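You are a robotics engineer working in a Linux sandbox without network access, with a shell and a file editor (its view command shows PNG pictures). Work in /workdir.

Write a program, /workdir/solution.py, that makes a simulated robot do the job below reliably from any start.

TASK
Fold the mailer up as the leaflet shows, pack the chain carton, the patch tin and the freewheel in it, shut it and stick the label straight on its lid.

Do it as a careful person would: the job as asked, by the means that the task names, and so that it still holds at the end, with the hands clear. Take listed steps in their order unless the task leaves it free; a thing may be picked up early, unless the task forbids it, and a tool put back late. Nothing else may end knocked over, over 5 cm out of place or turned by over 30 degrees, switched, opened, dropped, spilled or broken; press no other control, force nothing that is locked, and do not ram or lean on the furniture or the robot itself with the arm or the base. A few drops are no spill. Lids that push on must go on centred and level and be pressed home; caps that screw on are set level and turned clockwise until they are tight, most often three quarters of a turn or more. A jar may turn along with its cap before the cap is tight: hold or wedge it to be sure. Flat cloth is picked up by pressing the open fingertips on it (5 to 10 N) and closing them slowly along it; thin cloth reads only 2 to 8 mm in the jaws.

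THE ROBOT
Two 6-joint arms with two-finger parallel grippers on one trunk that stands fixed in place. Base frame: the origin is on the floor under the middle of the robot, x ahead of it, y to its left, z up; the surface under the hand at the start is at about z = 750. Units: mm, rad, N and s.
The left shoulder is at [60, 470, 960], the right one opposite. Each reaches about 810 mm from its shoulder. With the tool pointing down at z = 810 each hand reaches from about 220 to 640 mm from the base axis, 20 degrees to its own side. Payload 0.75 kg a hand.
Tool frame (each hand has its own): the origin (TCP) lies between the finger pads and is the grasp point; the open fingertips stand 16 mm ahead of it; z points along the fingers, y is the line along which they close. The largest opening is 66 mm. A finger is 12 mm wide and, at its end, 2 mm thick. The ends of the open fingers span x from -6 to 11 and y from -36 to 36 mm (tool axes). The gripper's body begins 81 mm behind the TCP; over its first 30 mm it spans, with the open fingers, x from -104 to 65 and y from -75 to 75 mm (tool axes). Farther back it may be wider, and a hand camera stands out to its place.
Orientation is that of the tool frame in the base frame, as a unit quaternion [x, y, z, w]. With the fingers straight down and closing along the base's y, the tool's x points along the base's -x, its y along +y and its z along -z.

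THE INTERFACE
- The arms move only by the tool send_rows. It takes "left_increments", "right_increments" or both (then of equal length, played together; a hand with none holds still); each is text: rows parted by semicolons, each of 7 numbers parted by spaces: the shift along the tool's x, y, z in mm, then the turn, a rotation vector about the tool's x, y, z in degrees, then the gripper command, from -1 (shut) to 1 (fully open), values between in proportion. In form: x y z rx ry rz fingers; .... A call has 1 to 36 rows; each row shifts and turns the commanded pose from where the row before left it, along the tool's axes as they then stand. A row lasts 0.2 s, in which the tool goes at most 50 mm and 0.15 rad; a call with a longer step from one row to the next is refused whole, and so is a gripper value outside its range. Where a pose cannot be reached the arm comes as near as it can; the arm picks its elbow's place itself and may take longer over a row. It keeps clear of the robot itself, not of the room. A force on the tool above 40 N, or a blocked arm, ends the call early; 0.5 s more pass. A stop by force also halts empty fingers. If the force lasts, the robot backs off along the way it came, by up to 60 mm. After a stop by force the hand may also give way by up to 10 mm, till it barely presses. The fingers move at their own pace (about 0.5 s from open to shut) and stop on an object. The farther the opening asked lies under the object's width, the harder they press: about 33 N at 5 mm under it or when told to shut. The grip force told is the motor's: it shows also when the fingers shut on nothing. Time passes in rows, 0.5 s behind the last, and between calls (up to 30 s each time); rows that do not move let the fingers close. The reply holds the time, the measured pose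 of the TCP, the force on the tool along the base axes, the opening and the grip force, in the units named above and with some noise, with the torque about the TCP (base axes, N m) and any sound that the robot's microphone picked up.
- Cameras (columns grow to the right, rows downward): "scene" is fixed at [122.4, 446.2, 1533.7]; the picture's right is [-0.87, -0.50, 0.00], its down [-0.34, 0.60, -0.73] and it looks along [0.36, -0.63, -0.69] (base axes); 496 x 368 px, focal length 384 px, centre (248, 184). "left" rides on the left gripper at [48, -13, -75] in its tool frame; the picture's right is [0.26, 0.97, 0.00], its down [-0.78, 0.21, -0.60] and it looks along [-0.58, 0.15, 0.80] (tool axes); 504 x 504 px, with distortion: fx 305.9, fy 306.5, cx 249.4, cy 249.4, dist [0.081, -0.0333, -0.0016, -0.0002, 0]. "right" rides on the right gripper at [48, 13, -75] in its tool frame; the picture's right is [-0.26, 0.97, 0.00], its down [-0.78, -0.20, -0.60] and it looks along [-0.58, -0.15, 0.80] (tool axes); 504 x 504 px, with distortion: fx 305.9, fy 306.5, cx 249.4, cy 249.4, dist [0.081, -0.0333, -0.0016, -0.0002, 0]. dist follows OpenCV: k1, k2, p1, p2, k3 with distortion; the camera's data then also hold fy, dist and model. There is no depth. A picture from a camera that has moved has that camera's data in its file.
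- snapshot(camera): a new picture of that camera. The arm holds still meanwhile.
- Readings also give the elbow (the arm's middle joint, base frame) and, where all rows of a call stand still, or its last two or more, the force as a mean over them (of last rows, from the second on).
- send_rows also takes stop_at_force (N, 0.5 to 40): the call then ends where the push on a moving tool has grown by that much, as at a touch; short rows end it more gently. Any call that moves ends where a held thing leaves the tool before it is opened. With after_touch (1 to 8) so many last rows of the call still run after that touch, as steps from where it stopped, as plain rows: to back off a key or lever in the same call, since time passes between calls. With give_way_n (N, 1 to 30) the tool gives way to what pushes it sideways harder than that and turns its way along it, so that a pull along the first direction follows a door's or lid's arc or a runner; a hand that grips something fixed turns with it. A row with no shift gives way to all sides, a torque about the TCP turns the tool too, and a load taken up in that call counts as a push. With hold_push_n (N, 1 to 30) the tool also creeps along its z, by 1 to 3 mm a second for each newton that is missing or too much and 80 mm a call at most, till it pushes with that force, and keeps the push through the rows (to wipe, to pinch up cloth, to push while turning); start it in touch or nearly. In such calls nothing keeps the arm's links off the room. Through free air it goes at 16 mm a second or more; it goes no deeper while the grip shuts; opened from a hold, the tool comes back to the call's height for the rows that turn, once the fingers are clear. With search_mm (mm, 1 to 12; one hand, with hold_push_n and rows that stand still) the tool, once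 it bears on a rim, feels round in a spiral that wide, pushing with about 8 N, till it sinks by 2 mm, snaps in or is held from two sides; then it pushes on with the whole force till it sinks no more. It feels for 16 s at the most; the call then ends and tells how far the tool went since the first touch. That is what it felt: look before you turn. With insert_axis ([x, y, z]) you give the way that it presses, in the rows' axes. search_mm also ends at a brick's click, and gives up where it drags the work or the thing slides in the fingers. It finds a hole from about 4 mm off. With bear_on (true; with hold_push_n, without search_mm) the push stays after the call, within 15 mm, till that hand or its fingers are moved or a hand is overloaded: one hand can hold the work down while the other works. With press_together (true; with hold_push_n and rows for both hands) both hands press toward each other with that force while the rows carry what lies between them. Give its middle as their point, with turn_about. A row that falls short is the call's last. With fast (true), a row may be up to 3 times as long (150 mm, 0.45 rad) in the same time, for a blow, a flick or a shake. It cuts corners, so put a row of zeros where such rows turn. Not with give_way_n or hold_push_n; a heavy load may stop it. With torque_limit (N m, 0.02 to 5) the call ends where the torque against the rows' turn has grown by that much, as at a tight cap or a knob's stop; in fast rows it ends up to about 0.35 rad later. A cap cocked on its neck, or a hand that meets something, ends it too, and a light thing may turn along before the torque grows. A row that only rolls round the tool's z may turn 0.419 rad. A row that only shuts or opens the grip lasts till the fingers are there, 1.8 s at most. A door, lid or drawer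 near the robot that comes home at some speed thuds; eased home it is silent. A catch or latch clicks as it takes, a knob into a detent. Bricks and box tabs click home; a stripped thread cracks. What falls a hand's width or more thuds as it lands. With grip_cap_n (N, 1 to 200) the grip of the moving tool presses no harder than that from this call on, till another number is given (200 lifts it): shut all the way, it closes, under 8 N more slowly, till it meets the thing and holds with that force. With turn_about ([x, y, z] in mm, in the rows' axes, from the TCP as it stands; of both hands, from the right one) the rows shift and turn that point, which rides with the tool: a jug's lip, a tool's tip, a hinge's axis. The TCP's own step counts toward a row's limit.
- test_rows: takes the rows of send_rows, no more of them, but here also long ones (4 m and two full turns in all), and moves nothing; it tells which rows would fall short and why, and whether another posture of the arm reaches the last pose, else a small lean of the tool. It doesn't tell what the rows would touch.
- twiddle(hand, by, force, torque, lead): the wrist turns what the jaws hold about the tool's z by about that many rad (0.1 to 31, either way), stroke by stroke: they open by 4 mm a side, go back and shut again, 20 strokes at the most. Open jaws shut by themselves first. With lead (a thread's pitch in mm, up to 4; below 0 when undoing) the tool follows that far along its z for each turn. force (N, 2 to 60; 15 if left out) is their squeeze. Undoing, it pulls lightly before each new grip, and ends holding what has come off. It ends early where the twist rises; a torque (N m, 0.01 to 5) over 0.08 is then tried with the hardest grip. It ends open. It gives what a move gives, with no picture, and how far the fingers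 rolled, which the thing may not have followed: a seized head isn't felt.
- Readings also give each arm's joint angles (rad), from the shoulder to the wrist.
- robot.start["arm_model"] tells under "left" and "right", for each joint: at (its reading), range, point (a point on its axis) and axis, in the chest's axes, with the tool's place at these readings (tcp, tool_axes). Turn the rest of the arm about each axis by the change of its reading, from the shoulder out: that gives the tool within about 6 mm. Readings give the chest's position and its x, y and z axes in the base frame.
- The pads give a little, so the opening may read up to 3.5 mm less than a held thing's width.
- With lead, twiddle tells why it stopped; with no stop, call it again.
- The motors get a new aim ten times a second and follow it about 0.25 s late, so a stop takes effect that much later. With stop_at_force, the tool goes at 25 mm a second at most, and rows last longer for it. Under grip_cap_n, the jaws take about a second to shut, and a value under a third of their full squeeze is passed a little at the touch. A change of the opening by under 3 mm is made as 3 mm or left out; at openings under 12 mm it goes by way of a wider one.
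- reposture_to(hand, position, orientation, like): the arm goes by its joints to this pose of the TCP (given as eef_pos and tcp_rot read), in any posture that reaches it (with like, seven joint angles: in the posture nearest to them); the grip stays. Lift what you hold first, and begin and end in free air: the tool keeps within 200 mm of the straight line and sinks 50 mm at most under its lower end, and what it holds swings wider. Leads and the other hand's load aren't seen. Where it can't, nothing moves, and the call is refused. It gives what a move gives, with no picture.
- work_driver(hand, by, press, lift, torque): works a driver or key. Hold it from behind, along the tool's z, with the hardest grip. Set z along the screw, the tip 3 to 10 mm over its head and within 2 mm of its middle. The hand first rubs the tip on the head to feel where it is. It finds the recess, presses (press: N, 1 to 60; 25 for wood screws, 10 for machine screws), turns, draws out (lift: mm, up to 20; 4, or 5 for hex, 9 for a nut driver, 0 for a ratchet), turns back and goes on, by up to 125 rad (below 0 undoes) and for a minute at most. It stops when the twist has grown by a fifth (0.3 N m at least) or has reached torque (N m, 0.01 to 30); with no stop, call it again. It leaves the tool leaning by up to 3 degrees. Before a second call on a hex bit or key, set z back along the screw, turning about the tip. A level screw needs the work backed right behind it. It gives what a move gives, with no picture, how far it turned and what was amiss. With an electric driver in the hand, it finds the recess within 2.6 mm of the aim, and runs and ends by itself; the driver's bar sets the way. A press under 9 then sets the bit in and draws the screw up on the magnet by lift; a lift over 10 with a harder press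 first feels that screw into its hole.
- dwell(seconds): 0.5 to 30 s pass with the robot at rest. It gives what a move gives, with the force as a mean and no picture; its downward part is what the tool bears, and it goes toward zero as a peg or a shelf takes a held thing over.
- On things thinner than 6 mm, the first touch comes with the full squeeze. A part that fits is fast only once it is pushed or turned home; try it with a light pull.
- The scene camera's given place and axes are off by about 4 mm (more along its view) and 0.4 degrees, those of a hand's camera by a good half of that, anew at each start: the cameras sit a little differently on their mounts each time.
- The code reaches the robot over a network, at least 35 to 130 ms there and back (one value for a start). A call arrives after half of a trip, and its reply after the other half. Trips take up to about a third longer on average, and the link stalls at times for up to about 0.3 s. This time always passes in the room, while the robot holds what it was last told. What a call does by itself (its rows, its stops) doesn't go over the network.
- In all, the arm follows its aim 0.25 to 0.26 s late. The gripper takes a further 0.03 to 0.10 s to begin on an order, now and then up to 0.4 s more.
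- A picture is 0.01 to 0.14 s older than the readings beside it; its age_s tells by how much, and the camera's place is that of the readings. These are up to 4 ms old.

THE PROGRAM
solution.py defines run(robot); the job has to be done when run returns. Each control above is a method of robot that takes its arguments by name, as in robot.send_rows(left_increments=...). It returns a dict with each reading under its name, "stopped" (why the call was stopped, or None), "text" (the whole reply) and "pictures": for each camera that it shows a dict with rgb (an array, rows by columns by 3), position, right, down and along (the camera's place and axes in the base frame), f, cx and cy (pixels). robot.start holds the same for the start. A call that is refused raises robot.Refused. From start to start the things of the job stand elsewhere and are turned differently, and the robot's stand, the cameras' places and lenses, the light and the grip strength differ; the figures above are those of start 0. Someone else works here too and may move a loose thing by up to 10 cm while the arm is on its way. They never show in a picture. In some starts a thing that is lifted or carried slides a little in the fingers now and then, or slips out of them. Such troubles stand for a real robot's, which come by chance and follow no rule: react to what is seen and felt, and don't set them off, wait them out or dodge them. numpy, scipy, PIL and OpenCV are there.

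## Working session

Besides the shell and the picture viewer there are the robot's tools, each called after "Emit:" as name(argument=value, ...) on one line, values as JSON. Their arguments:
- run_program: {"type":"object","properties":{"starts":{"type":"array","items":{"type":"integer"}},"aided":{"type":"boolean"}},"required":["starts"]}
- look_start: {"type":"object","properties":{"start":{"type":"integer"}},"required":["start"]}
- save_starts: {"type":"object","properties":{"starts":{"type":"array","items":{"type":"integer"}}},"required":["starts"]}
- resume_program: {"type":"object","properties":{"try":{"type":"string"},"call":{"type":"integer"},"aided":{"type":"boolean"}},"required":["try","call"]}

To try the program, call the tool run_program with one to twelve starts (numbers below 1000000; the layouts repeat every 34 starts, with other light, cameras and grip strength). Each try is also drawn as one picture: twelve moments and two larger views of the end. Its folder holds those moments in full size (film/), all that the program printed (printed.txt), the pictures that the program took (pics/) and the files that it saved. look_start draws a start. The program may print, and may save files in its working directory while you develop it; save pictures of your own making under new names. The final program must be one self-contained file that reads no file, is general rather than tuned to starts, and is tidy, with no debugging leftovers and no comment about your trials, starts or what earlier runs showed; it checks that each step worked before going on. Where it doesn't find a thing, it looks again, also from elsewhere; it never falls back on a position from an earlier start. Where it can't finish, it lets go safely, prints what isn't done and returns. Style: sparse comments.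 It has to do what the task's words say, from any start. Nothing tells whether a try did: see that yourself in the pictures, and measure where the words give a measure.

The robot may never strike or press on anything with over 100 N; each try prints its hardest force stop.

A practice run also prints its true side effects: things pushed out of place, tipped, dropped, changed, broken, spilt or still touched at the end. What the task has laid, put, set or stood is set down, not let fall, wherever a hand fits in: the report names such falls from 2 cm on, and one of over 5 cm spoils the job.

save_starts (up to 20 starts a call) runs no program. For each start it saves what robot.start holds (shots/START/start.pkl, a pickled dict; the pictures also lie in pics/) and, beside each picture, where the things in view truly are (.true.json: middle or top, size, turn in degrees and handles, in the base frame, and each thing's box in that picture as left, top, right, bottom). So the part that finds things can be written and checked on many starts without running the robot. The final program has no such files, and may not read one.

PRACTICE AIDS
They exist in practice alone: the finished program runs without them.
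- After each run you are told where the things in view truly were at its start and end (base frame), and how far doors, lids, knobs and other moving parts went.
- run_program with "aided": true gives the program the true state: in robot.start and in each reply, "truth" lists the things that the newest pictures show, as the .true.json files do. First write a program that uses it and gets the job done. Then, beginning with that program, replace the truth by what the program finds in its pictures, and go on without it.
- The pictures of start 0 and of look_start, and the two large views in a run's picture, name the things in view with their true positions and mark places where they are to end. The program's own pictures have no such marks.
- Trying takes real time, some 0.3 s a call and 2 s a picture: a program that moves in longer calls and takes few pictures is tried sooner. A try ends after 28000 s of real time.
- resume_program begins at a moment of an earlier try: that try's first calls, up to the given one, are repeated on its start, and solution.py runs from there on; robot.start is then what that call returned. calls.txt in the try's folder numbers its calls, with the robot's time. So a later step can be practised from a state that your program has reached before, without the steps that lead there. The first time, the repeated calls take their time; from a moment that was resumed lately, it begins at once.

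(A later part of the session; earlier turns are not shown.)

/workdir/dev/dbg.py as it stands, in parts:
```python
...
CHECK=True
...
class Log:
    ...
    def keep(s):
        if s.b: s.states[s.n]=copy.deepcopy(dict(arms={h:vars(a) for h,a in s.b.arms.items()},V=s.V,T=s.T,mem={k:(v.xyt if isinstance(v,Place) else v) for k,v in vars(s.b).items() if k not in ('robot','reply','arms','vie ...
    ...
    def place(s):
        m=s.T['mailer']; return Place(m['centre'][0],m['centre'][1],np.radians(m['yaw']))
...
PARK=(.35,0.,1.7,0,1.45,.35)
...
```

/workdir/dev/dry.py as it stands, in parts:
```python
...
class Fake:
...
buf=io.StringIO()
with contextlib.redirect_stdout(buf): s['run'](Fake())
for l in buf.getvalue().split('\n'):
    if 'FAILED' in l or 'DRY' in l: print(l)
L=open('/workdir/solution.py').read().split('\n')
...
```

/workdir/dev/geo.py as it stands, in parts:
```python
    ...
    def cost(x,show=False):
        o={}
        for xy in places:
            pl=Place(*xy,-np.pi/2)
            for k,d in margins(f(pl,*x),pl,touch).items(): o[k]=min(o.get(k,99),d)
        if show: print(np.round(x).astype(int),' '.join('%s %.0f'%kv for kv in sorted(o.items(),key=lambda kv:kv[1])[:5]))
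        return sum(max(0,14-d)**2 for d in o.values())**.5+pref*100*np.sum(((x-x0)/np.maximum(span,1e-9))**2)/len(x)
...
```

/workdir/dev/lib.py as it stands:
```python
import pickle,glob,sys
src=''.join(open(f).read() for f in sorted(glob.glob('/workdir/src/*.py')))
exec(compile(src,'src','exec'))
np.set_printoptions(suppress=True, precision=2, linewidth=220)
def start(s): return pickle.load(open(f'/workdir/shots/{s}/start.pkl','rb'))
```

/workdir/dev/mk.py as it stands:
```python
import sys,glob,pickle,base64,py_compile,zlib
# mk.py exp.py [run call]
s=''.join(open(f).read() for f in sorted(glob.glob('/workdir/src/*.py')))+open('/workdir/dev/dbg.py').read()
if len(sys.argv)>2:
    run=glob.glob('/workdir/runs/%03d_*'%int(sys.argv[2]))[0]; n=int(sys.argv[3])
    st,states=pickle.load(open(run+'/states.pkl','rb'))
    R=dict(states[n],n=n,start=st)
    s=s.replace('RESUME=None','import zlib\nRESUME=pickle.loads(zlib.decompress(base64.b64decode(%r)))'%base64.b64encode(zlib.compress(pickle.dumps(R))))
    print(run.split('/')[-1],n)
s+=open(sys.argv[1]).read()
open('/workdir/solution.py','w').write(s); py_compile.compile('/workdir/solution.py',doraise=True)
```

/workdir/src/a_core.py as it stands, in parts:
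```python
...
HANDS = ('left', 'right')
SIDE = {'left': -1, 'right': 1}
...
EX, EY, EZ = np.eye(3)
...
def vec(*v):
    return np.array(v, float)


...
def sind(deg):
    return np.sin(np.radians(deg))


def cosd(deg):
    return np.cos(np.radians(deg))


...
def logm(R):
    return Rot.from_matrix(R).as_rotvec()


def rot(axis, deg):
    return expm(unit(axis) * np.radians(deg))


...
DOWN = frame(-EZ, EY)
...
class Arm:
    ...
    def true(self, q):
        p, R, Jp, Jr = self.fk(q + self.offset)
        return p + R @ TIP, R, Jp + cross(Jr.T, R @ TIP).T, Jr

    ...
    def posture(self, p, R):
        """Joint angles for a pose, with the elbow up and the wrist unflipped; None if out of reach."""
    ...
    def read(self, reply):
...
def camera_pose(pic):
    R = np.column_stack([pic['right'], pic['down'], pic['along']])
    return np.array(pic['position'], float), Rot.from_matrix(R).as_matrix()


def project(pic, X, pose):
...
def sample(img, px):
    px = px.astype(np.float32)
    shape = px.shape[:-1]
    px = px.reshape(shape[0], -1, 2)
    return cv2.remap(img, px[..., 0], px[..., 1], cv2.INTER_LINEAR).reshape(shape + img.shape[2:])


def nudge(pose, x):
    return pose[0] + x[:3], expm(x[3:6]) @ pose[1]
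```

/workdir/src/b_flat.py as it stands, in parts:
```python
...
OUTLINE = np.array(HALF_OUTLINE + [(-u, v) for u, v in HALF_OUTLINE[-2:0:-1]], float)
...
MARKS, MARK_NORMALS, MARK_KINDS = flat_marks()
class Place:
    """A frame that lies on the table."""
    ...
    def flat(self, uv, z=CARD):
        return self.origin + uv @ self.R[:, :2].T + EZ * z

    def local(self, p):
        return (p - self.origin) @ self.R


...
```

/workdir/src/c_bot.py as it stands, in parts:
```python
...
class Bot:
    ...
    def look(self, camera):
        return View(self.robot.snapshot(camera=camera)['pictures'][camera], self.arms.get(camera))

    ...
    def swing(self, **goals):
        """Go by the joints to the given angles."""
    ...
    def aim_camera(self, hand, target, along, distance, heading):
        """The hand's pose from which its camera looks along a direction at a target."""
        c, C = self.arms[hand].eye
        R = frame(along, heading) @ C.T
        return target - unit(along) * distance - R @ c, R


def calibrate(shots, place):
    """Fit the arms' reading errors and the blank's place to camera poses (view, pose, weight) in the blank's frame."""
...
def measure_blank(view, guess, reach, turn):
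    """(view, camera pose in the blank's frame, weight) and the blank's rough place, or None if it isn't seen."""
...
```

View /workdir/start0/pics/000_scene.png

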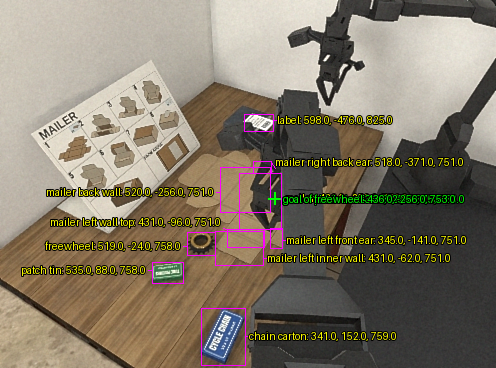

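```bash
cd /workdir; cat > tmp/lay.py <<'E'
import json,glob
exec(open('/workdir/dev/lib.py').read())
def truth(s):
    T={}
    for f in glob.glob(f'/workdir/shots/{s}/pics/*.true.json'):
        for t in json.load(open(f))['things']: T[t['name']]=t
    return T
if __name__=='__main__':
  for s in range(34):
    T=truth(s); S=start(s)
    f=lambda n:'%4d %4d %4d'%(*T[n]['centre'][:2],T[n]['yaw']) if n in T else '   -    -    -'
    print('%2d'%s,'M',f('mailer'),'C',f('chain carton'),'T',f('patch tin'),'F',f('freewheel')[:9],'L',f('label'),'|',np.round(S['left_eef_pos']).astype(int),np.round(S['right_eef_pos']).astype(int))
E
python tmp/lay.py; cat tmp/top.py
```

```text
 0 M  432 -256  -90 C  341  152  -83 T  535   88   38 F  519  -24 L  598 -476  -91 | [ 287   41 1058] [ 346 -352 1067]
 1 M  314 -102  -92 C  556  174   26 T  273  184  103 F  395  204 L  508 -374  -80 | [ 334  118 1047] [ 324 -143 1048]
 2 M  324 -147 -121 C  341  189  117 T  461  279  153 F  591   78 L  531 -399 -118 | [ 330  131 1019] [ 352 -226 1073]
 3 M  313 -152 -100 C  395  330    9 T  409  183    2 F  481  107 L  481 -437 -127 | [ 282   71 1072] [ 316 -160 1077]
 4 M  312 -130  -68 C  549  129   -4 T  452  244 -100 F  339  257 L  544 -439 -117 | [ 334  119 1022] [ 325 -139 1014]
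 5 M  263 -184 -101 C  583  157  -55 T  458  130 -125 F  241   92 L  386 -462 -100 | [ 348   67 1027] [ 383 -340  989]
 6 M  386 -155  -93 C  546  124 -148 T  636  251   63 F  388  163 L  401 -515  -99 | [ 359  678 1036] [ 370 -194 1027]
 7 M  320 -212 -122 C  524  204  116 T  577  -25  -35 F  402  127 L  458 -502 -123 | [354  17 988] [ 364 -259 1060]
 8 M  315  -92 -117 C  488  200   58 T  517   66  -30 F  320  163 L  340 -441 -107 | [ 278   82 1064] [ 364 -206 1051]
 9 M  317 -195  -67 C  437  179   87 T  600  212   48 F  271  243 L  492 -417 -124 | [340  99 997] [ 260 -128 1088]
10 M  394 -172 -108 C  502  275   35 T  572   72 -176 F  360  173 L  541 -463  -59 | [ 335  116 1030] [ 340 -243  991]
11 M  331 -121 -123 C  504  131   36 T  378  319   -6 F  378  174 L  430 -452  -61 | [ 325  141 1060] [ 326 -139 1013]
12 M  306 -210  -58 C  537  195 -149 T  308  220 -173 F  250   81 L  311 -612  -70 | [354   3 958] [ 420 -306  994]
13 M  328 -123 -129 C  601  176    9 T  479  222  -48 F  565   57 L  590 -471  -57 | [ 344   84 1039] [ 306 -180 1084]
14 M  365 -140 -114 C  435  270   95 T  612  241 -144 F  547  115 L  473 -450  -87 | [344 695 980] [ 313 -166 1080]
15 M  304 -133 -104 C  595   63  169 T  485  295 -116 F  313  210 L  529 -491 -122 | [ 280   77 1056] [ 364 -205 1014]
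16 M  342 -100  -97 C  569  207   75 T  524   91  -10 F  446  192 L  512 -478  -55 | [330 130 991] [ 316 -160 1049]
17 M  291  -48 -115 C  549   97    9 T  357  296   -8 F  243  158 L  442 -330 -123 | [ 364  205 1052] [ 329 -131 1048]
18 M  361 -159  -96 C  495   85  -65 T  388  229   87 F  301  275 L  474 -525  -80 | [ 277   86 1065] [ 398 -280 1018]
19 M  372 -137  -95 C  560  206   68 T  429  210   79 F  348  291 L    -    -    - | [340  97 990] [ 320 -152 1022]
20 M  297 -173  -96 C  317  125   59 T  428  145   95 F  351  249 L  453 -517 -126 | [352  36 958] [ 428 -332 1000]
21 M  295 -206  -83 C  517  212   82 T  420  121  140 F  347  224 L  374 -526 -119 | [ 288   34 1051] [ 333 -254 1076]
22 M  318 -109  -92 C  571  212  -81 T  469   78   85 F  420  176 L  428 -481  -72 | [ 347   69 1018] [ 372 -192 1015]
23 M  353  -85 -101 C  570   89  -40 T  257  144  -96 F  290  233 L  588 -486  -78 | [336 112 999] [ 367 -201  986]
24 M  338  -70 -101 C  484  123  102 T  611   98  -39 F  274  225 L  397 -486  -76 | [336 112 988] [ 324 -143 1045]
25 M  354 -143  -83 C  615  101  -46 T  384  142 -111 F  258  150 L  488 -413  -84 | [ 283   62 1044] [ 373 -190 1029]
26 M  243 -110  -75 C  473  103  -89 T  556  261   48 F  275  197 L  509 -356 -112 | [ 327  137 1046] [ 310 -172 1070]
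27 M  277 -207  -64 C  364  179 -116 T  609   38 -112 F  225  251 L  454 -467  -64 | [ 349   61 1007] [ 355 -221  984]
28 M  322 -151  -88 C  511  102 -170 T  308  213   15 F  404  311 L  433 -515  -71 | [ 271  105 1079] [ 374 -188 1004]
29 M  308 -129 -100 C  505  176   30 T  336  324 -144 F  271  162 L  535 -447  -78 | [380 174 995] [ 323 -144 1004]
30 M  360  -77 -104 C  411  224   28 T  269  327 -152 F  287  192 L  482 -358  -78 | [ 316  159 1036] [ 331 -124  995]
31 M  253 -145  -99 C  482   60  132 T  522  202 -163 F  278  139 L  443 -397  -94 | [ 346   74 1030] [ 353 -225 1049]
32 M  345 -165  -78 C  554  107  -68 T  456  100  -14 F  283  135 L  387 -493 -100 | [ 284   61 1072] [ 362 -323  994]
33 M  329 -145 -118 C  473  114  -71 T  609  244   51 F  275  234 L  536 -489 -115 | [ 330  129 1024] [ 312 -168 1061]
exec(open('/workdir/dev/lib.py').read())
import json
def top(s,res=3.4,X=(130,850),Y=(-720,500)):
    S=start(s); pic=S['pictures']['scene']
    xs=np.arange(X[1],X[0],-res); ys=np.arange(Y[1],Y[0],-res)
    P=np.stack(np.broadcast_arrays(xs[:,None],ys[None,:],750.),-1)
    img=sample(pic['rgb'],project(pic,P,camera_pose(pic))).copy()
    px=lambda p:np.round(np.c_[(Y[1]-p[:,1])/res,(X[1]-p[:,0])/res]).astype(np.int32)
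    cv2.polylines(img,[px(Place(362,0,-np.pi/2).flat(OUTLINE))],True,(255,0,0),1)
    cv2.putText(img,str(s),(4,14),0,.5,(255,255,0),1)
    return img
L=[top(int(s)) for s in sys.argv[1:]]
while len(L)%4: L.append(L[0]*0)
cv2.imwrite('/workdir/tmp/m.png',np.vstack([np.hstack(L[i:i+4]) for i in range(0,len(L),4)])[...,::-1])
```

```bash
cd /workdir; python -c "
import cv2,numpy as np
ims=[cv2.imread(f'shots/{s}/pics/000_{h}.png') for s in (0,12,26) for h in ('left','right')]
cv2.imwrite('tmp/m.png',np.vstack([np.hstack(ims[0::2]),np.hstack(ims[1::2])]))"; cat dev/views.py; cat runs/022_start19/printed.txt | head -20
```

```text
exec(open('/workdir/dev/lib.py').read())
st=start(19)
class R0: start=st
b=Bot(R0); rng=np.random.default_rng(0)
pl=Place(355,0,-np.pi/2)
BODY=np.array([(x,y,z) for x in(-104,65) for y in(-75,75) for z in(-97,-200)]+[(0,36,0),(0,-36,0)],float)
def campose(arm,q,x):
    arm.offset=x[:6]; p,R=arm.true(q)[:2]; c,C=nudge(arm.eye,x[6:12]); arm.offset=np.zeros(6); return p+R@c,R@C
spread=np.r_[.025,.012,.012,.07,.04,.07,[2.]*3,[.004]*3,50,50,.2]
for h in ['right']:
    arm=b.arms[h]; pic=st['pictures'][h]; cands=[]
    while len(cands)<500:
        tgt=pl((rng.uniform(-20,120),rng.uniform(-20,80),0)); al=vec(rng.uniform(-.8,.9),rng.uniform(-.5,1.1),-1)
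        p,R=b.aim_camera(h,tgt,al,rng.uniform(170,330),rot(EZ,rng.uniform(-180,180))@EX)
        q,m=arm.ik(p,R,vec(.9,.5,1.1,0,1.2,logm(R@DOWN.T)[2]*-1+.9))
        if m>1 or (q<arm.limits[:,0]+.1).any() or (q>arm.limits[:,1]-.08).any() or abs(q[3])>1.3 or q[4]<.3 or q[2]<.3 or abs(q[5]-.9)>2: continue
        B=p+BODY@R.T
        if B[:,2].min()<810 or (B[:,0]<200)[B[:,2]<880].any() or B[:,0].max()>560: continue
        pose=campose(arm,q,np.zeros(12)); px=project(pic,pl.flat(MARKS),pose)
        ok=(px>5).all(1)&(px<499).all(1)&(px[:,1]<330)
        if ok.sum()<130: continue
        def f(x):
            X=Place(*(pl.xyt+x[12:])).flat(MARKS[ok]); return project(pic,X,campose(arm,q,x)).ravel()
        def g(x):
            at=Place(*(pl.xyt+x[12:])); c,C=campose(arm,q,x); return np.r_[at.local(c),logm(at.R.T@C@pose[1].T@pl.R)]
        J=np.array([(g(e*1e-3*spread)-g(e*0))/1e-3 for e in np.eye(15)]).T/vec(.6,.6,.6,.002,.002,.002)[:,None]
        cands.append((q,p,R,J.T@J,ok.sum()))
    G=[]
    for p,R in ((pl((224,0,0)),frame(vec(0,.3,-1),EX)),(pl((90,0,60)),frame(vec(.3,.6,-1),EY)),(pl((0,-60,30)),frame(vec(.1,.8,-1),EX)),(pl((50,100,0)),frame(vec(.5,.6,-1),EY))):
        q,_=arm.ik(p,R,vec(.9,.5,1.1,0,1.2,0))
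        def g(x):
            arm.offset=x[:6]; r=Place(*(pl.xyt+x[12:])).local(arm.true(q)[0]); arm.offset=np.zeros(6); return r
        G.append(np.array([(g(e*1e-3*spread)-g(e*0))/1e-3 for e in np.eye(15)]).T)
    G=np.vstack(G); cost=lambda H: np.sqrt(np.trace(G@np.linalg.solve(H,G.T))/4)
    for n in (4,6,8):
        ch=[]
        for it in range(3*n):
            if len(ch)==n: ch.pop(0)
            H=np.eye(15)+sum(cands[i][3] for i in ch)
            ch.append(int(np.argmin([cost(H+c[3]) for c in cands])))
        print(n,cost(np.eye(15)+sum(cands[i][3] for i in ch)))
        for i in sorted(ch,key=lambda i:cands[i][0][5]): print('  ',tuple(np.round(cands[i][0],2).tolist()),cands[i][1].round(),cands[i][2][:,2],cands[i][4])
53 press l [-136.3   16.2    4.8] e[-1.3 -3.8  0.8] F[-1  1 11] w0 r [124.6  20.    5.6] e[-0.4 -0.   1.6] F[ 1  3 10] w0 [355 -31 751 y-91 t0]  
55 drag l [-134.7   13.8    4.5] e[ 0.3 -6.2  0.5] F[ -7 -10  10] w0 r [122.9  16.8   5.4] e[-2.1 -3.2  1.4] F[ 6 -8 10] w0 [378 -31 752 y-91 t0]  
READY 59
63 hold l [-64.   23.9   5.5] e[ 1.  -1.1  0.5] F[-6 -6 10] w0 [380 -32 751 y-91 t0]  
67  r [ 51.6 -95.4  12.7] e[ 0.9 -0.1 -1.1] F[0 0 3] w66 [381 -32 751 y-91 t0]  
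69 push r [ 50.3 -84.3   5.7] e[-0.5  1.9  1.9] F[ 8 -5  2] w66 [381 -32 751 y-91 t0]  
71 up r [ 49.8 -82.3  15.9] e[-0.9  3.4  1.2] F[ 0  0 -6] w66 [381 -32 751 y-90 t0]  
73 up r [ 51.4 -80.3  26.3] e[0.6 2.6 1. ] F[-1 -1 -6] w66 [381 -32 751 y-90 t0]  
75 up r [ 51.3 -75.5  34.8] e[ 0.6  2.8 -0.5] F[-1 -1 -6] w66 [381 -32 751 y-90 t0]  
77 up r [ 52.5 -69.2  43.6] e[ 1.8  2.8 -0.7] F[ 0  0 -6] w66 [381 -32 751 y-90 t0]  
79 off r [ 51.5 -93.3  43.6] e[ 0.7  1.9 -0.2] F[-8  5 -4] w66 [381 -32 751 y-90 t0]  
80 wait [381 -32 751 y-91 t0]  
```

View /workdir/tmp/m.png

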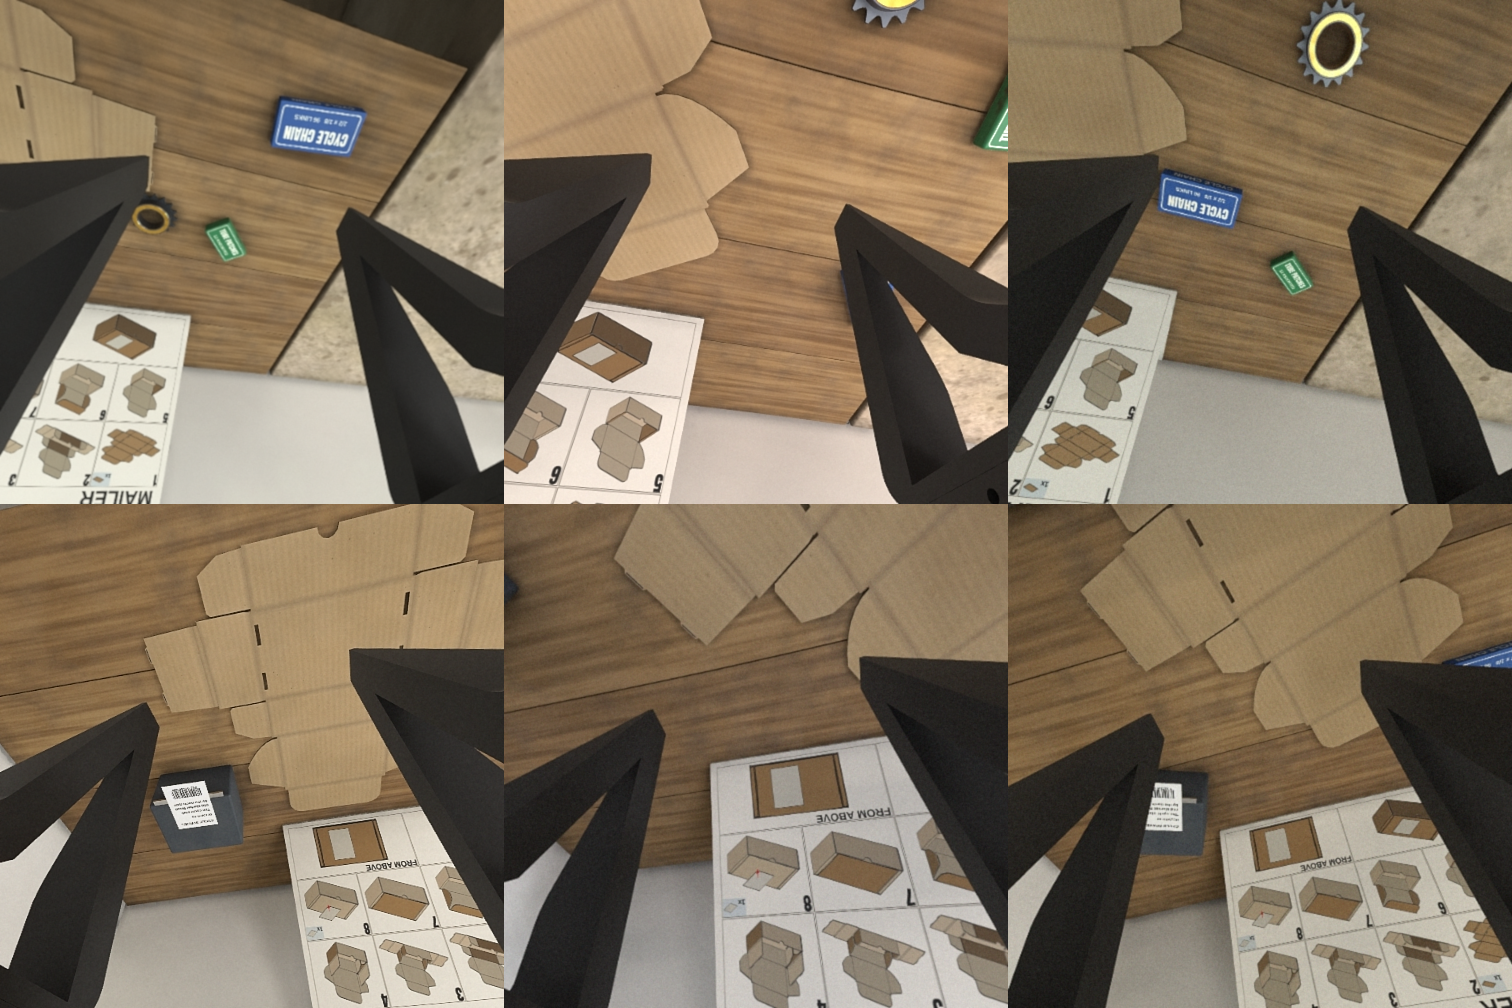

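```bash
cd /workdir; cat > tmp/top2.py <<'E'
exec(open('/workdir/dev/lib.py').read())
def top(s,res=2.6,X=(150,800),Y=(-380,480)):
    S=start(s); pic=S['pictures']['scene']
    xs=np.arange(X[1],X[0],-res); ys=np.arange(Y[1],Y[0],-res)
    P=np.stack(np.broadcast_arrays(xs[:,None],ys[None,:],750.),-1)
    img=sample(pic['rgb'],project(pic,P,camera_pose(pic))).copy()
    px=lambda p:np.round(np.c_[(Y[1]-p[:,1])/res,(X[1]-p[:,0])/res]).astype(np.int32)
    cv2.polylines(img,[px(Place(350,-20,-np.pi/2).flat(OUTLINE))],True,(255,0,0),1)
    for x in (600,700): cv2.polylines(img,[px(np.array([[x,480],[x,-380.]]))],False,(0,255,255),1)
    cv2.polylines(img,[px(np.array([[150,300],[800,300.]]))],False,(0,255,255),1)
    cv2.putText(img,str(s),(4,14),0,.5,(255,255,0),1)
    return img
L=[top(int(s)) for s in sys.argv[1:]]
while len(L)%4: L.append(L[0]*0)
cv2.imwrite('/workdir/tmp/m.png',np.vstack([np.hstack(L[i:i+4]) for i in range(0,len(L),4)])[...,::-1])
E
python tmp/top2.py 5 12 13 17 20 26 27 31 0 6 10 7
```

```text
(no output)
```

View /workdir/tmp/m.png

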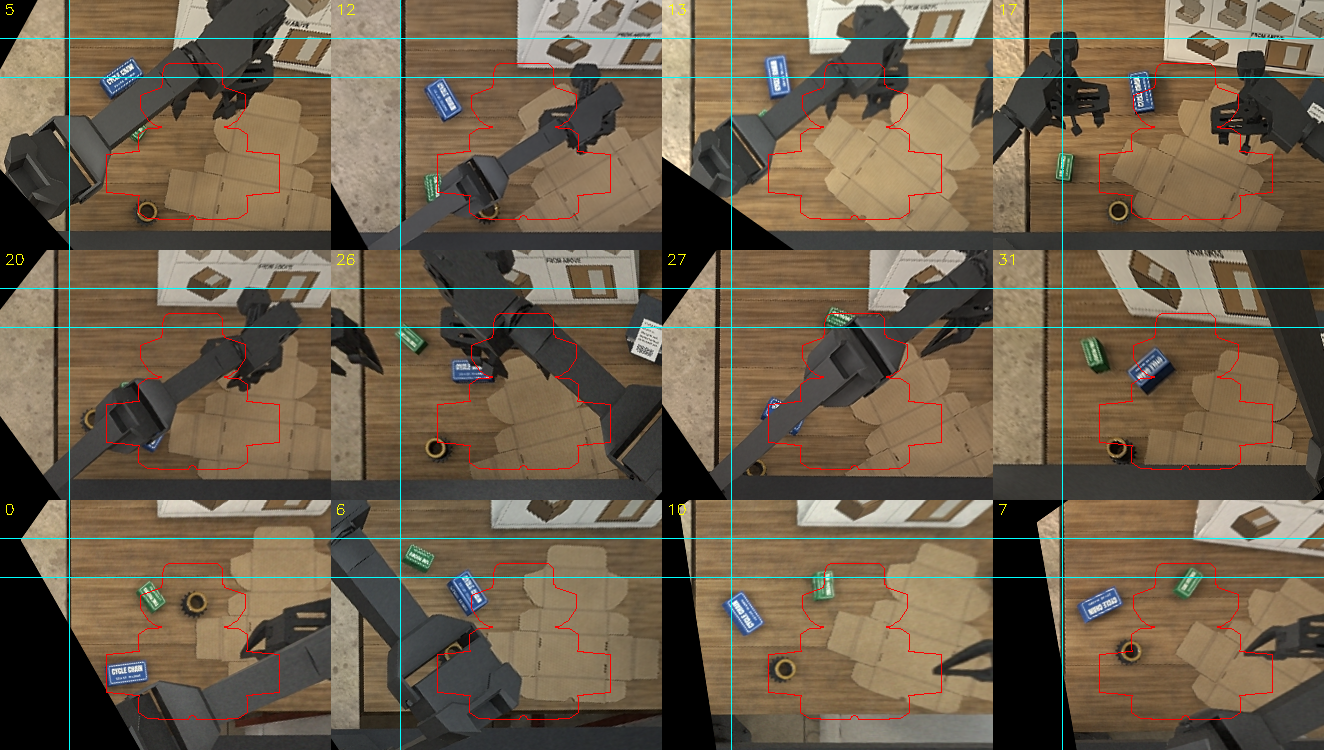

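```bash
cd /workdir; cat > dev/views1.py <<'E'
exec(open('/workdir/tmp/lay.py').read().split("if __name__")[0])
st=start(19)
class R0: start=st
b=Bot(R0); rng=np.random.default_rng(0)
TS=[truth(s) for s in range(34)]
PL=[Place(*T['mailer']['centre'][:2],np.radians(T['mailer']['yaw'])) for T in TS if 'mailer' in T]
MASK={h:cv2.erode((np.median([start(s)['pictures'][h]['rgb'].max(2) for s in range(0,34,3)],0)>62).astype(np.uint8),np.ones((21,21),np.uint8),borderValue=0) for h in HANDS}
cv2.imwrite('/workdir/tmp/mask.png',np.hstack([MASK[h] for h in HANDS])*255)
BODY=np.array([(x,y,z) for x in(-120,65) for y in(-75,75) for z in(-97,-200)]+[(0,36,0),(0,-36,0)],float)
def campose(arm,q,x):
    arm.offset=x[:6]; p,R=arm.true(q)[:2]; c,C=nudge(arm.eye,x[6:12]); arm.offset=np.zeros(6); return p+R@c,R@C
def vis(h,X,pose):
    px=project(st['pictures'][h],X,pose); return sample(MASK[h],px[None])[0]>0
spread=np.r_[.025,.012,.012,.07,.04,.07,[2.]*3,[.004]*3,50,50,.2]
if __name__=='__main__':
 for h in HANDS:
    arm=b.arms[h]; cands=[]; pl=Place(330,-140,-1.7)
    while len(cands)<400:
        tgt=vec(rng.uniform(300,450),rng.uniform(-200,0),750); al=vec(rng.uniform(-.6,.7),-rng.uniform(0,1.) if h=='left' else rng.uniform(-.4,.7),-1)
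        p,R=b.aim_camera(h,tgt,al,rng.uniform(240,400),rot(EZ,rng.uniform(-180,180))@EX)
        q=arm.posture(p,R)
        if q is None or (q<arm.limits[:,0]+.1).any() or (q>arm.limits[:,1]-.12).any() or abs(q[3])>1.3 or q[4]<.3 or q[2]<.35 or abs(q[5]-.9)>2: continue
        B=p+BODY@R.T
        if B[:,2].min()<885 or B[:,0].min()<150 or B[:,0].max()>560 or (B[:,1]*-SIDE[h]).min()<-130: continue
        pose=campose(arm,q,np.zeros(12))
        n=np.array([vis(h,P.flat(MARKS),pose).sum() for P in PL])
        if np.percentile(n,8)<135: continue
        def g(x):
            at=Place(*(pl.xyt+x[12:])); c,C=campose(arm,q,x); return np.r_[at.local(c),logm(at.R.T@C@pose[1].T@pl.R)]
        J=np.array([(g(e*1e-3*spread)-g(e*0))/1e-3 for e in np.eye(15)]).T/vec(1.2,1.2,1.2,.003,.003,.003)[:,None]
        cands.append((q,p,R,J.T@J,n))
    G=[]
    for p in ((300,200,750),(520,120,750),(400,0,750)):
        p=vec(*p)*[1,-SIDE[h],1]; q=arm.posture(p,rot(EY,-15)@DOWN)
        def g(x):
            arm.offset=x[:6]; r=arm.true(q)[0]; arm.offset=np.zeros(6); return r*[.5,.5,1]
        G.append(np.array([(g(e*1e-3*spread)-g(e*0))/1e-3 for e in np.eye(15)]).T)
    G=np.vstack(G); cost=lambda H: np.sqrt(np.trace(G@np.linalg.solve(H,G.T))/3)
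    i=max(range(len(cands)),key=lambda i:cands[i][4].min()); print(h,'widest',tuple(np.round(cands[i][0],2).tolist()),cands[i][1].round(),cands[i][2][:,2],cands[i][4].min(),len(MARKS))
    for n in (3,4):
        ch=[]
        for it in range(3*n):
            if len(ch)==n-1: ch.pop(0)
            H=np.eye(15)+cands[i][3]+sum(cands[j][3] for j in ch)
            ch.append(int(np.argmin([cost(H+c[3]) for c in cands])))
        print(n,cost(np.eye(15)+cands[i][3]+sum(cands[j][3] for j in ch)))
        for j in sorted(ch,key=lambda i:cands[i][0][5]): print('  ',tuple(np.round(cands[j][0],2).tolist()),cands[j][1].round(),cands[j][2][:,2],cands[j][4].min())
E
time python dev/views1.py
```

```text
left widest (0.79, 0.12, 1.96, 0.93, 1.02, 0.01) [232.  81. 954.] [-0.34 -0.63 -0.7 ] 326 390
3 6.23699750078178
   (0.78, 0.78, 0.78, 0.32, 1.78, -0.96) [378.  69. 933.] [-0.36 -0.08 -0.93] 176
   (1.2, 0.44, 1.28, -0.38, 1.61, -0.39) [296.  94. 967.] [ 0.28  0.29 -0.91] 270
4 6.197790519499289
   (1.14, 0.32, 1.78, -1.17, 0.69, -0.86) [397.  46. 948.] [ 0.76 -0.25 -0.6 ] 231
   (0.8, 0.98, 0.53, 0.59, 1.93, -0.26) [338.  27. 925.] [-0.59 -0.15 -0.8 ] 236
   (1.14, 0.51, 1.28, 0.17, 1.23, 1.03) [239. -16. 915.] [-0.1  -0.18 -0.98] 116
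right widest (0.03, -0.11, 2.16, 0.83, 1.47, 0.01) [ 295. -303.  988.] [-0.25  0.73 -0.64] 293 390
3 6.3724290548790306
   (1.17, 0.47, 1.31, -0.73, 1.7, -0.91) [ 356. -138.  993.] [ 0.5  -0.51 -0.7 ] 225
   (1.16, 0.93, 0.41, 0.02, 1.88, 1.16) [275.  37. 946.] [-0.04 -0.06 -1.  ] 105
4 6.342074190418557
   (1.17, 0.47, 1.31, -0.73, 1.7, -0.91) [ 356. -138.  993.] [ 0.5  -0.51 -0.7 ] 225
   (1.18, 0.59, 0.99, 0.0, 1.37, 1.77) [270.  47. 965.] [ 0.07  0.18 -0.98] 202
   (0.05, 0.0, 2.17, 1.24, 0.71, 1.88) [ 474. -315.  965.] [ 0.47  0.64 -0.6 ] 236
real	1m23.845s
user	1m23.541s
sys	0m0.135s
```

```bash
cd /workdir; cat > dev/views2.py <<'E'
exec(open('/workdir/dev/views1.py').read().split("if __name__=='__main__'")[0])
ring=np.array([(cosd(a),sind(a),0) for a in range(0,360,45)])
for h,X,Y,z,r,ns in (('left',(215,650),(-40,345),765,58,(2,3)),('right',(300,610),(-620,-320),825,55,(1,2))):
    arm=b.arms[h]; cands=[]
    P=np.array([(x,y,z) for x in np.linspace(*X,12) for y in np.linspace(*Y,11)])
    for it in range(9000):
        tgt=vec(rng.uniform(*X),rng.uniform(*Y),z); al=vec(rng.uniform(-.5,.7),rng.uniform(-.6,.6),-1)
        p,R=b.aim_camera(h,tgt,al,rng.uniform(240,430),rot(EZ,rng.uniform(-180,180))@EX)
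        B=p+BODY@R.T
        if B[:,2].min()<910 or B[:,0].min()<150 or B[:,0].max()>560 or (B[:,1]*-SIDE[h]).min()<-60 or B[:,1].min()<-560: continue
        q=arm.posture(p,R)
        if q is None or (q<arm.limits[:,0]+.1).any() or (q>arm.limits[:,1]-.12).any() or abs(q[3])>1.3 or q[4]<.3 or q[2]<.35 or abs(q[5]-.9)>2: continue
        pose=campose(arm,q,np.zeros(12))
        ok=vis(h,(P[:,None]+r*ring).reshape(-1,3),pose).reshape(len(P),-1).all(1)
        d=P-pose[0]; D=np.linalg.norm(d,axis=1); res=-d[:,2]/D/D*400
        cands.append((q,p,R,ok*np.minimum(res,.9),pose))
    for n in ns:
        ch=[]
        for it in range(4*n):
            if len(ch)==n: ch.pop(0)
            have=np.max([cands[j][3] for j in ch],0) if ch else 0
            ch.append(int(np.argmax([np.sqrt(np.maximum(have,c[3])).mean() for c in cands])))
        have=np.max([cands[j][3] for j in ch],0); print(h,n,len(cands),(have>0).mean(),have[have>0].min(),have.mean())
        for j in ch: print('  ',tuple(np.round(cands[j][0],2).tolist()),cands[j][1].round(),cands[j][2][:,2],cands[j][4][0].round(),vis(h,np.array([(x,y,750.) for x in (610,740) for y in (-100,0,80)]),cands[j][4]).astype(int))
E
time python dev/views2.py
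```

```text
left 2 1011 0.9393939393939394 0.5085404801094943 0.7050028497903216
   (0.44, -0.11, 1.8, 0.78, 1.2, 1.29) [ 347.  175. 1084.] [-0.02 -0.72 -0.7 ] [ 338.  209. 1178.] [1 0 0 0 0 0]
   (0.19, 0.04, 1.72, 0.68, 0.9, 2.58) [ 509.  276. 1048.] [ 0.39 -0.58 -0.72] [ 513.  328. 1134.] [1 1 1 0 0 0]
left 3 1011 0.9772727272727273 0.5120899883610882 0.7950232596458837
   (0.24, 0.12, 1.47, 0.46, 1.97, 0.35) [ 334.  311. 1072.] [-0.49 -0.3  -0.82] [ 342.  329. 1171.] [0 0 1 0 0 1]
   (0.78, 0.49, 1.06, 0.15, 1.89, 0.42) [340. 146. 999.] [-0.31  0.11 -0.95] [ 325.  140. 1099.] [1 1 1 1 1 1]
   (0.58, 0.18, 1.7, 0.63, 0.52, 2.74) [ 487.  112. 1018.] [ 0.43 -0.63 -0.65] [ 485.  167. 1103.] [1 1 1 0 0 0]
right 1 700 0.9015151515151515 0.3232876615822697 0.49761308776538465
   (0.79, -0.07, 1.43, 0.26, 1.9, 1.43) [ 234. -214. 1119.] [-0.26  0.08 -0.96] [ 230. -188. 1217.] [0 0 0 0 0 0]
right 2 700 1.0 0.3232876615822697 0.7617811598878922
   (0.79, -0.07, 1.43, 0.26, 1.9, 1.43) [ 234. -214. 1119.] [-0.26  0.08 -0.96] [ 230. -188. 1217.] [0 0 0 0 0 0]
   (0.22, -0.39, 2.1, -0.27, 0.7, 2.87) [ 444. -419. 1066.] [ 0.69 -0.02 -0.72] [ 412. -401. 1160.] [0 0 0 0 0 0]
real	0m12.877s
user	0m12.806s
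sys	0m0.130s
```

```bash
cd /workdir; cat > dev/e46.py <<'E'
import time
FIRST={'right':[(.03,-.11,2.16,.83,1.47,.01),(1.17,.47,1.31,-.73,1.7,-.91),(1.18,.59,.99,0,1.37,1.77),(.05,0,2.17,1.24,.71,1.88)],
       'left':[(.79,.12,1.96,.93,1.02,.01),(.78,.78,.78,.32,1.78,-.96),(1.14,.32,1.78,-1.17,.69,-.86),(1.14,.51,1.28,.17,1.23,1.03)]}
MORE={'left':[(.58,.18,1.7,.63,.52,2.74),(.78,.49,1.06,.15,1.89,.42),(.24,.12,1.47,.46,1.97,.35)],'right':[(.22,-.39,2.1,-.27,.7,2.87),(.79,-.07,1.43,.26,1.9,1.43)]}
@guarded
def run(b,robot,V):
    global CHECK; CHECK=False
    t0=time.time(); guess=None; shots=[]; V['views']=[]
    b.swing(left=[PARK],right=[PARK])
    for h in ('right','left'):
        for q in FIRST[h]:
            b.swing(**{h:[q]}); v=b.look(h); V['views'].append((robot.n,h,v.q))
            m=measure_blank(v,*((guess,75,14) if guess else (Place(340,-150,np.radians(-94)),150,46)))
            if m: shots.append(m[0]); guess=guess or m[1]
            else: print('no fit',h,q)
        for q in MORE[h]:
            b.swing(**{h:[q]}); v=b.look(h); V['views'].append((robot.n,h,v.q))
        b.swing(**{h:[PARK]})
    pl,res=calibrate(shots,guess); t=robot.place(); robot.keep()
    print('cal',len(shots),pl.xyt[:2]-t.xyt[:2],np.degrees(pl.xyt[2]-t.xyt[2]).round(1),np.abs(res).max(1),b.reply['clock'],robot.n)
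E
python dev/mk.py dev/e46.py; python dev/dry.py 19 2>&1 | tail -5
```

```text
           ~~~~~~^^^^^^^^^^^^^^^^^^^^^^^^^^^^^^
  File "/workdir/solution.py", line 469, in residuals
    at = Place(*(place.xyt + x[:3] * [1, 1, .005]))
                 ^^^^^^^^^
AttributeError: 'NoneType' object has no attribute 'xyt'
```

```bash
cd /workdir; python - <<'E'
s=open('dev/dry.py').read()
s=s.replace("with contextlib.redirect_stdout(buf): s['run'](Fake())","try:\n  with contextlib.redirect_stdout(buf): s['run'](Fake())\nexcept Exception as e: print('EXC',repr(e),traceback.extract_tb(e.__traceback__)[-1][1:3])")
open('dev/dry.py','w').write(s)
E
python dev/dry.py 19 2>&1 | tail -5
```

```text
EXC AttributeError("'NoneType' object has no attribute 'xyt'") (469, 'residuals')
```

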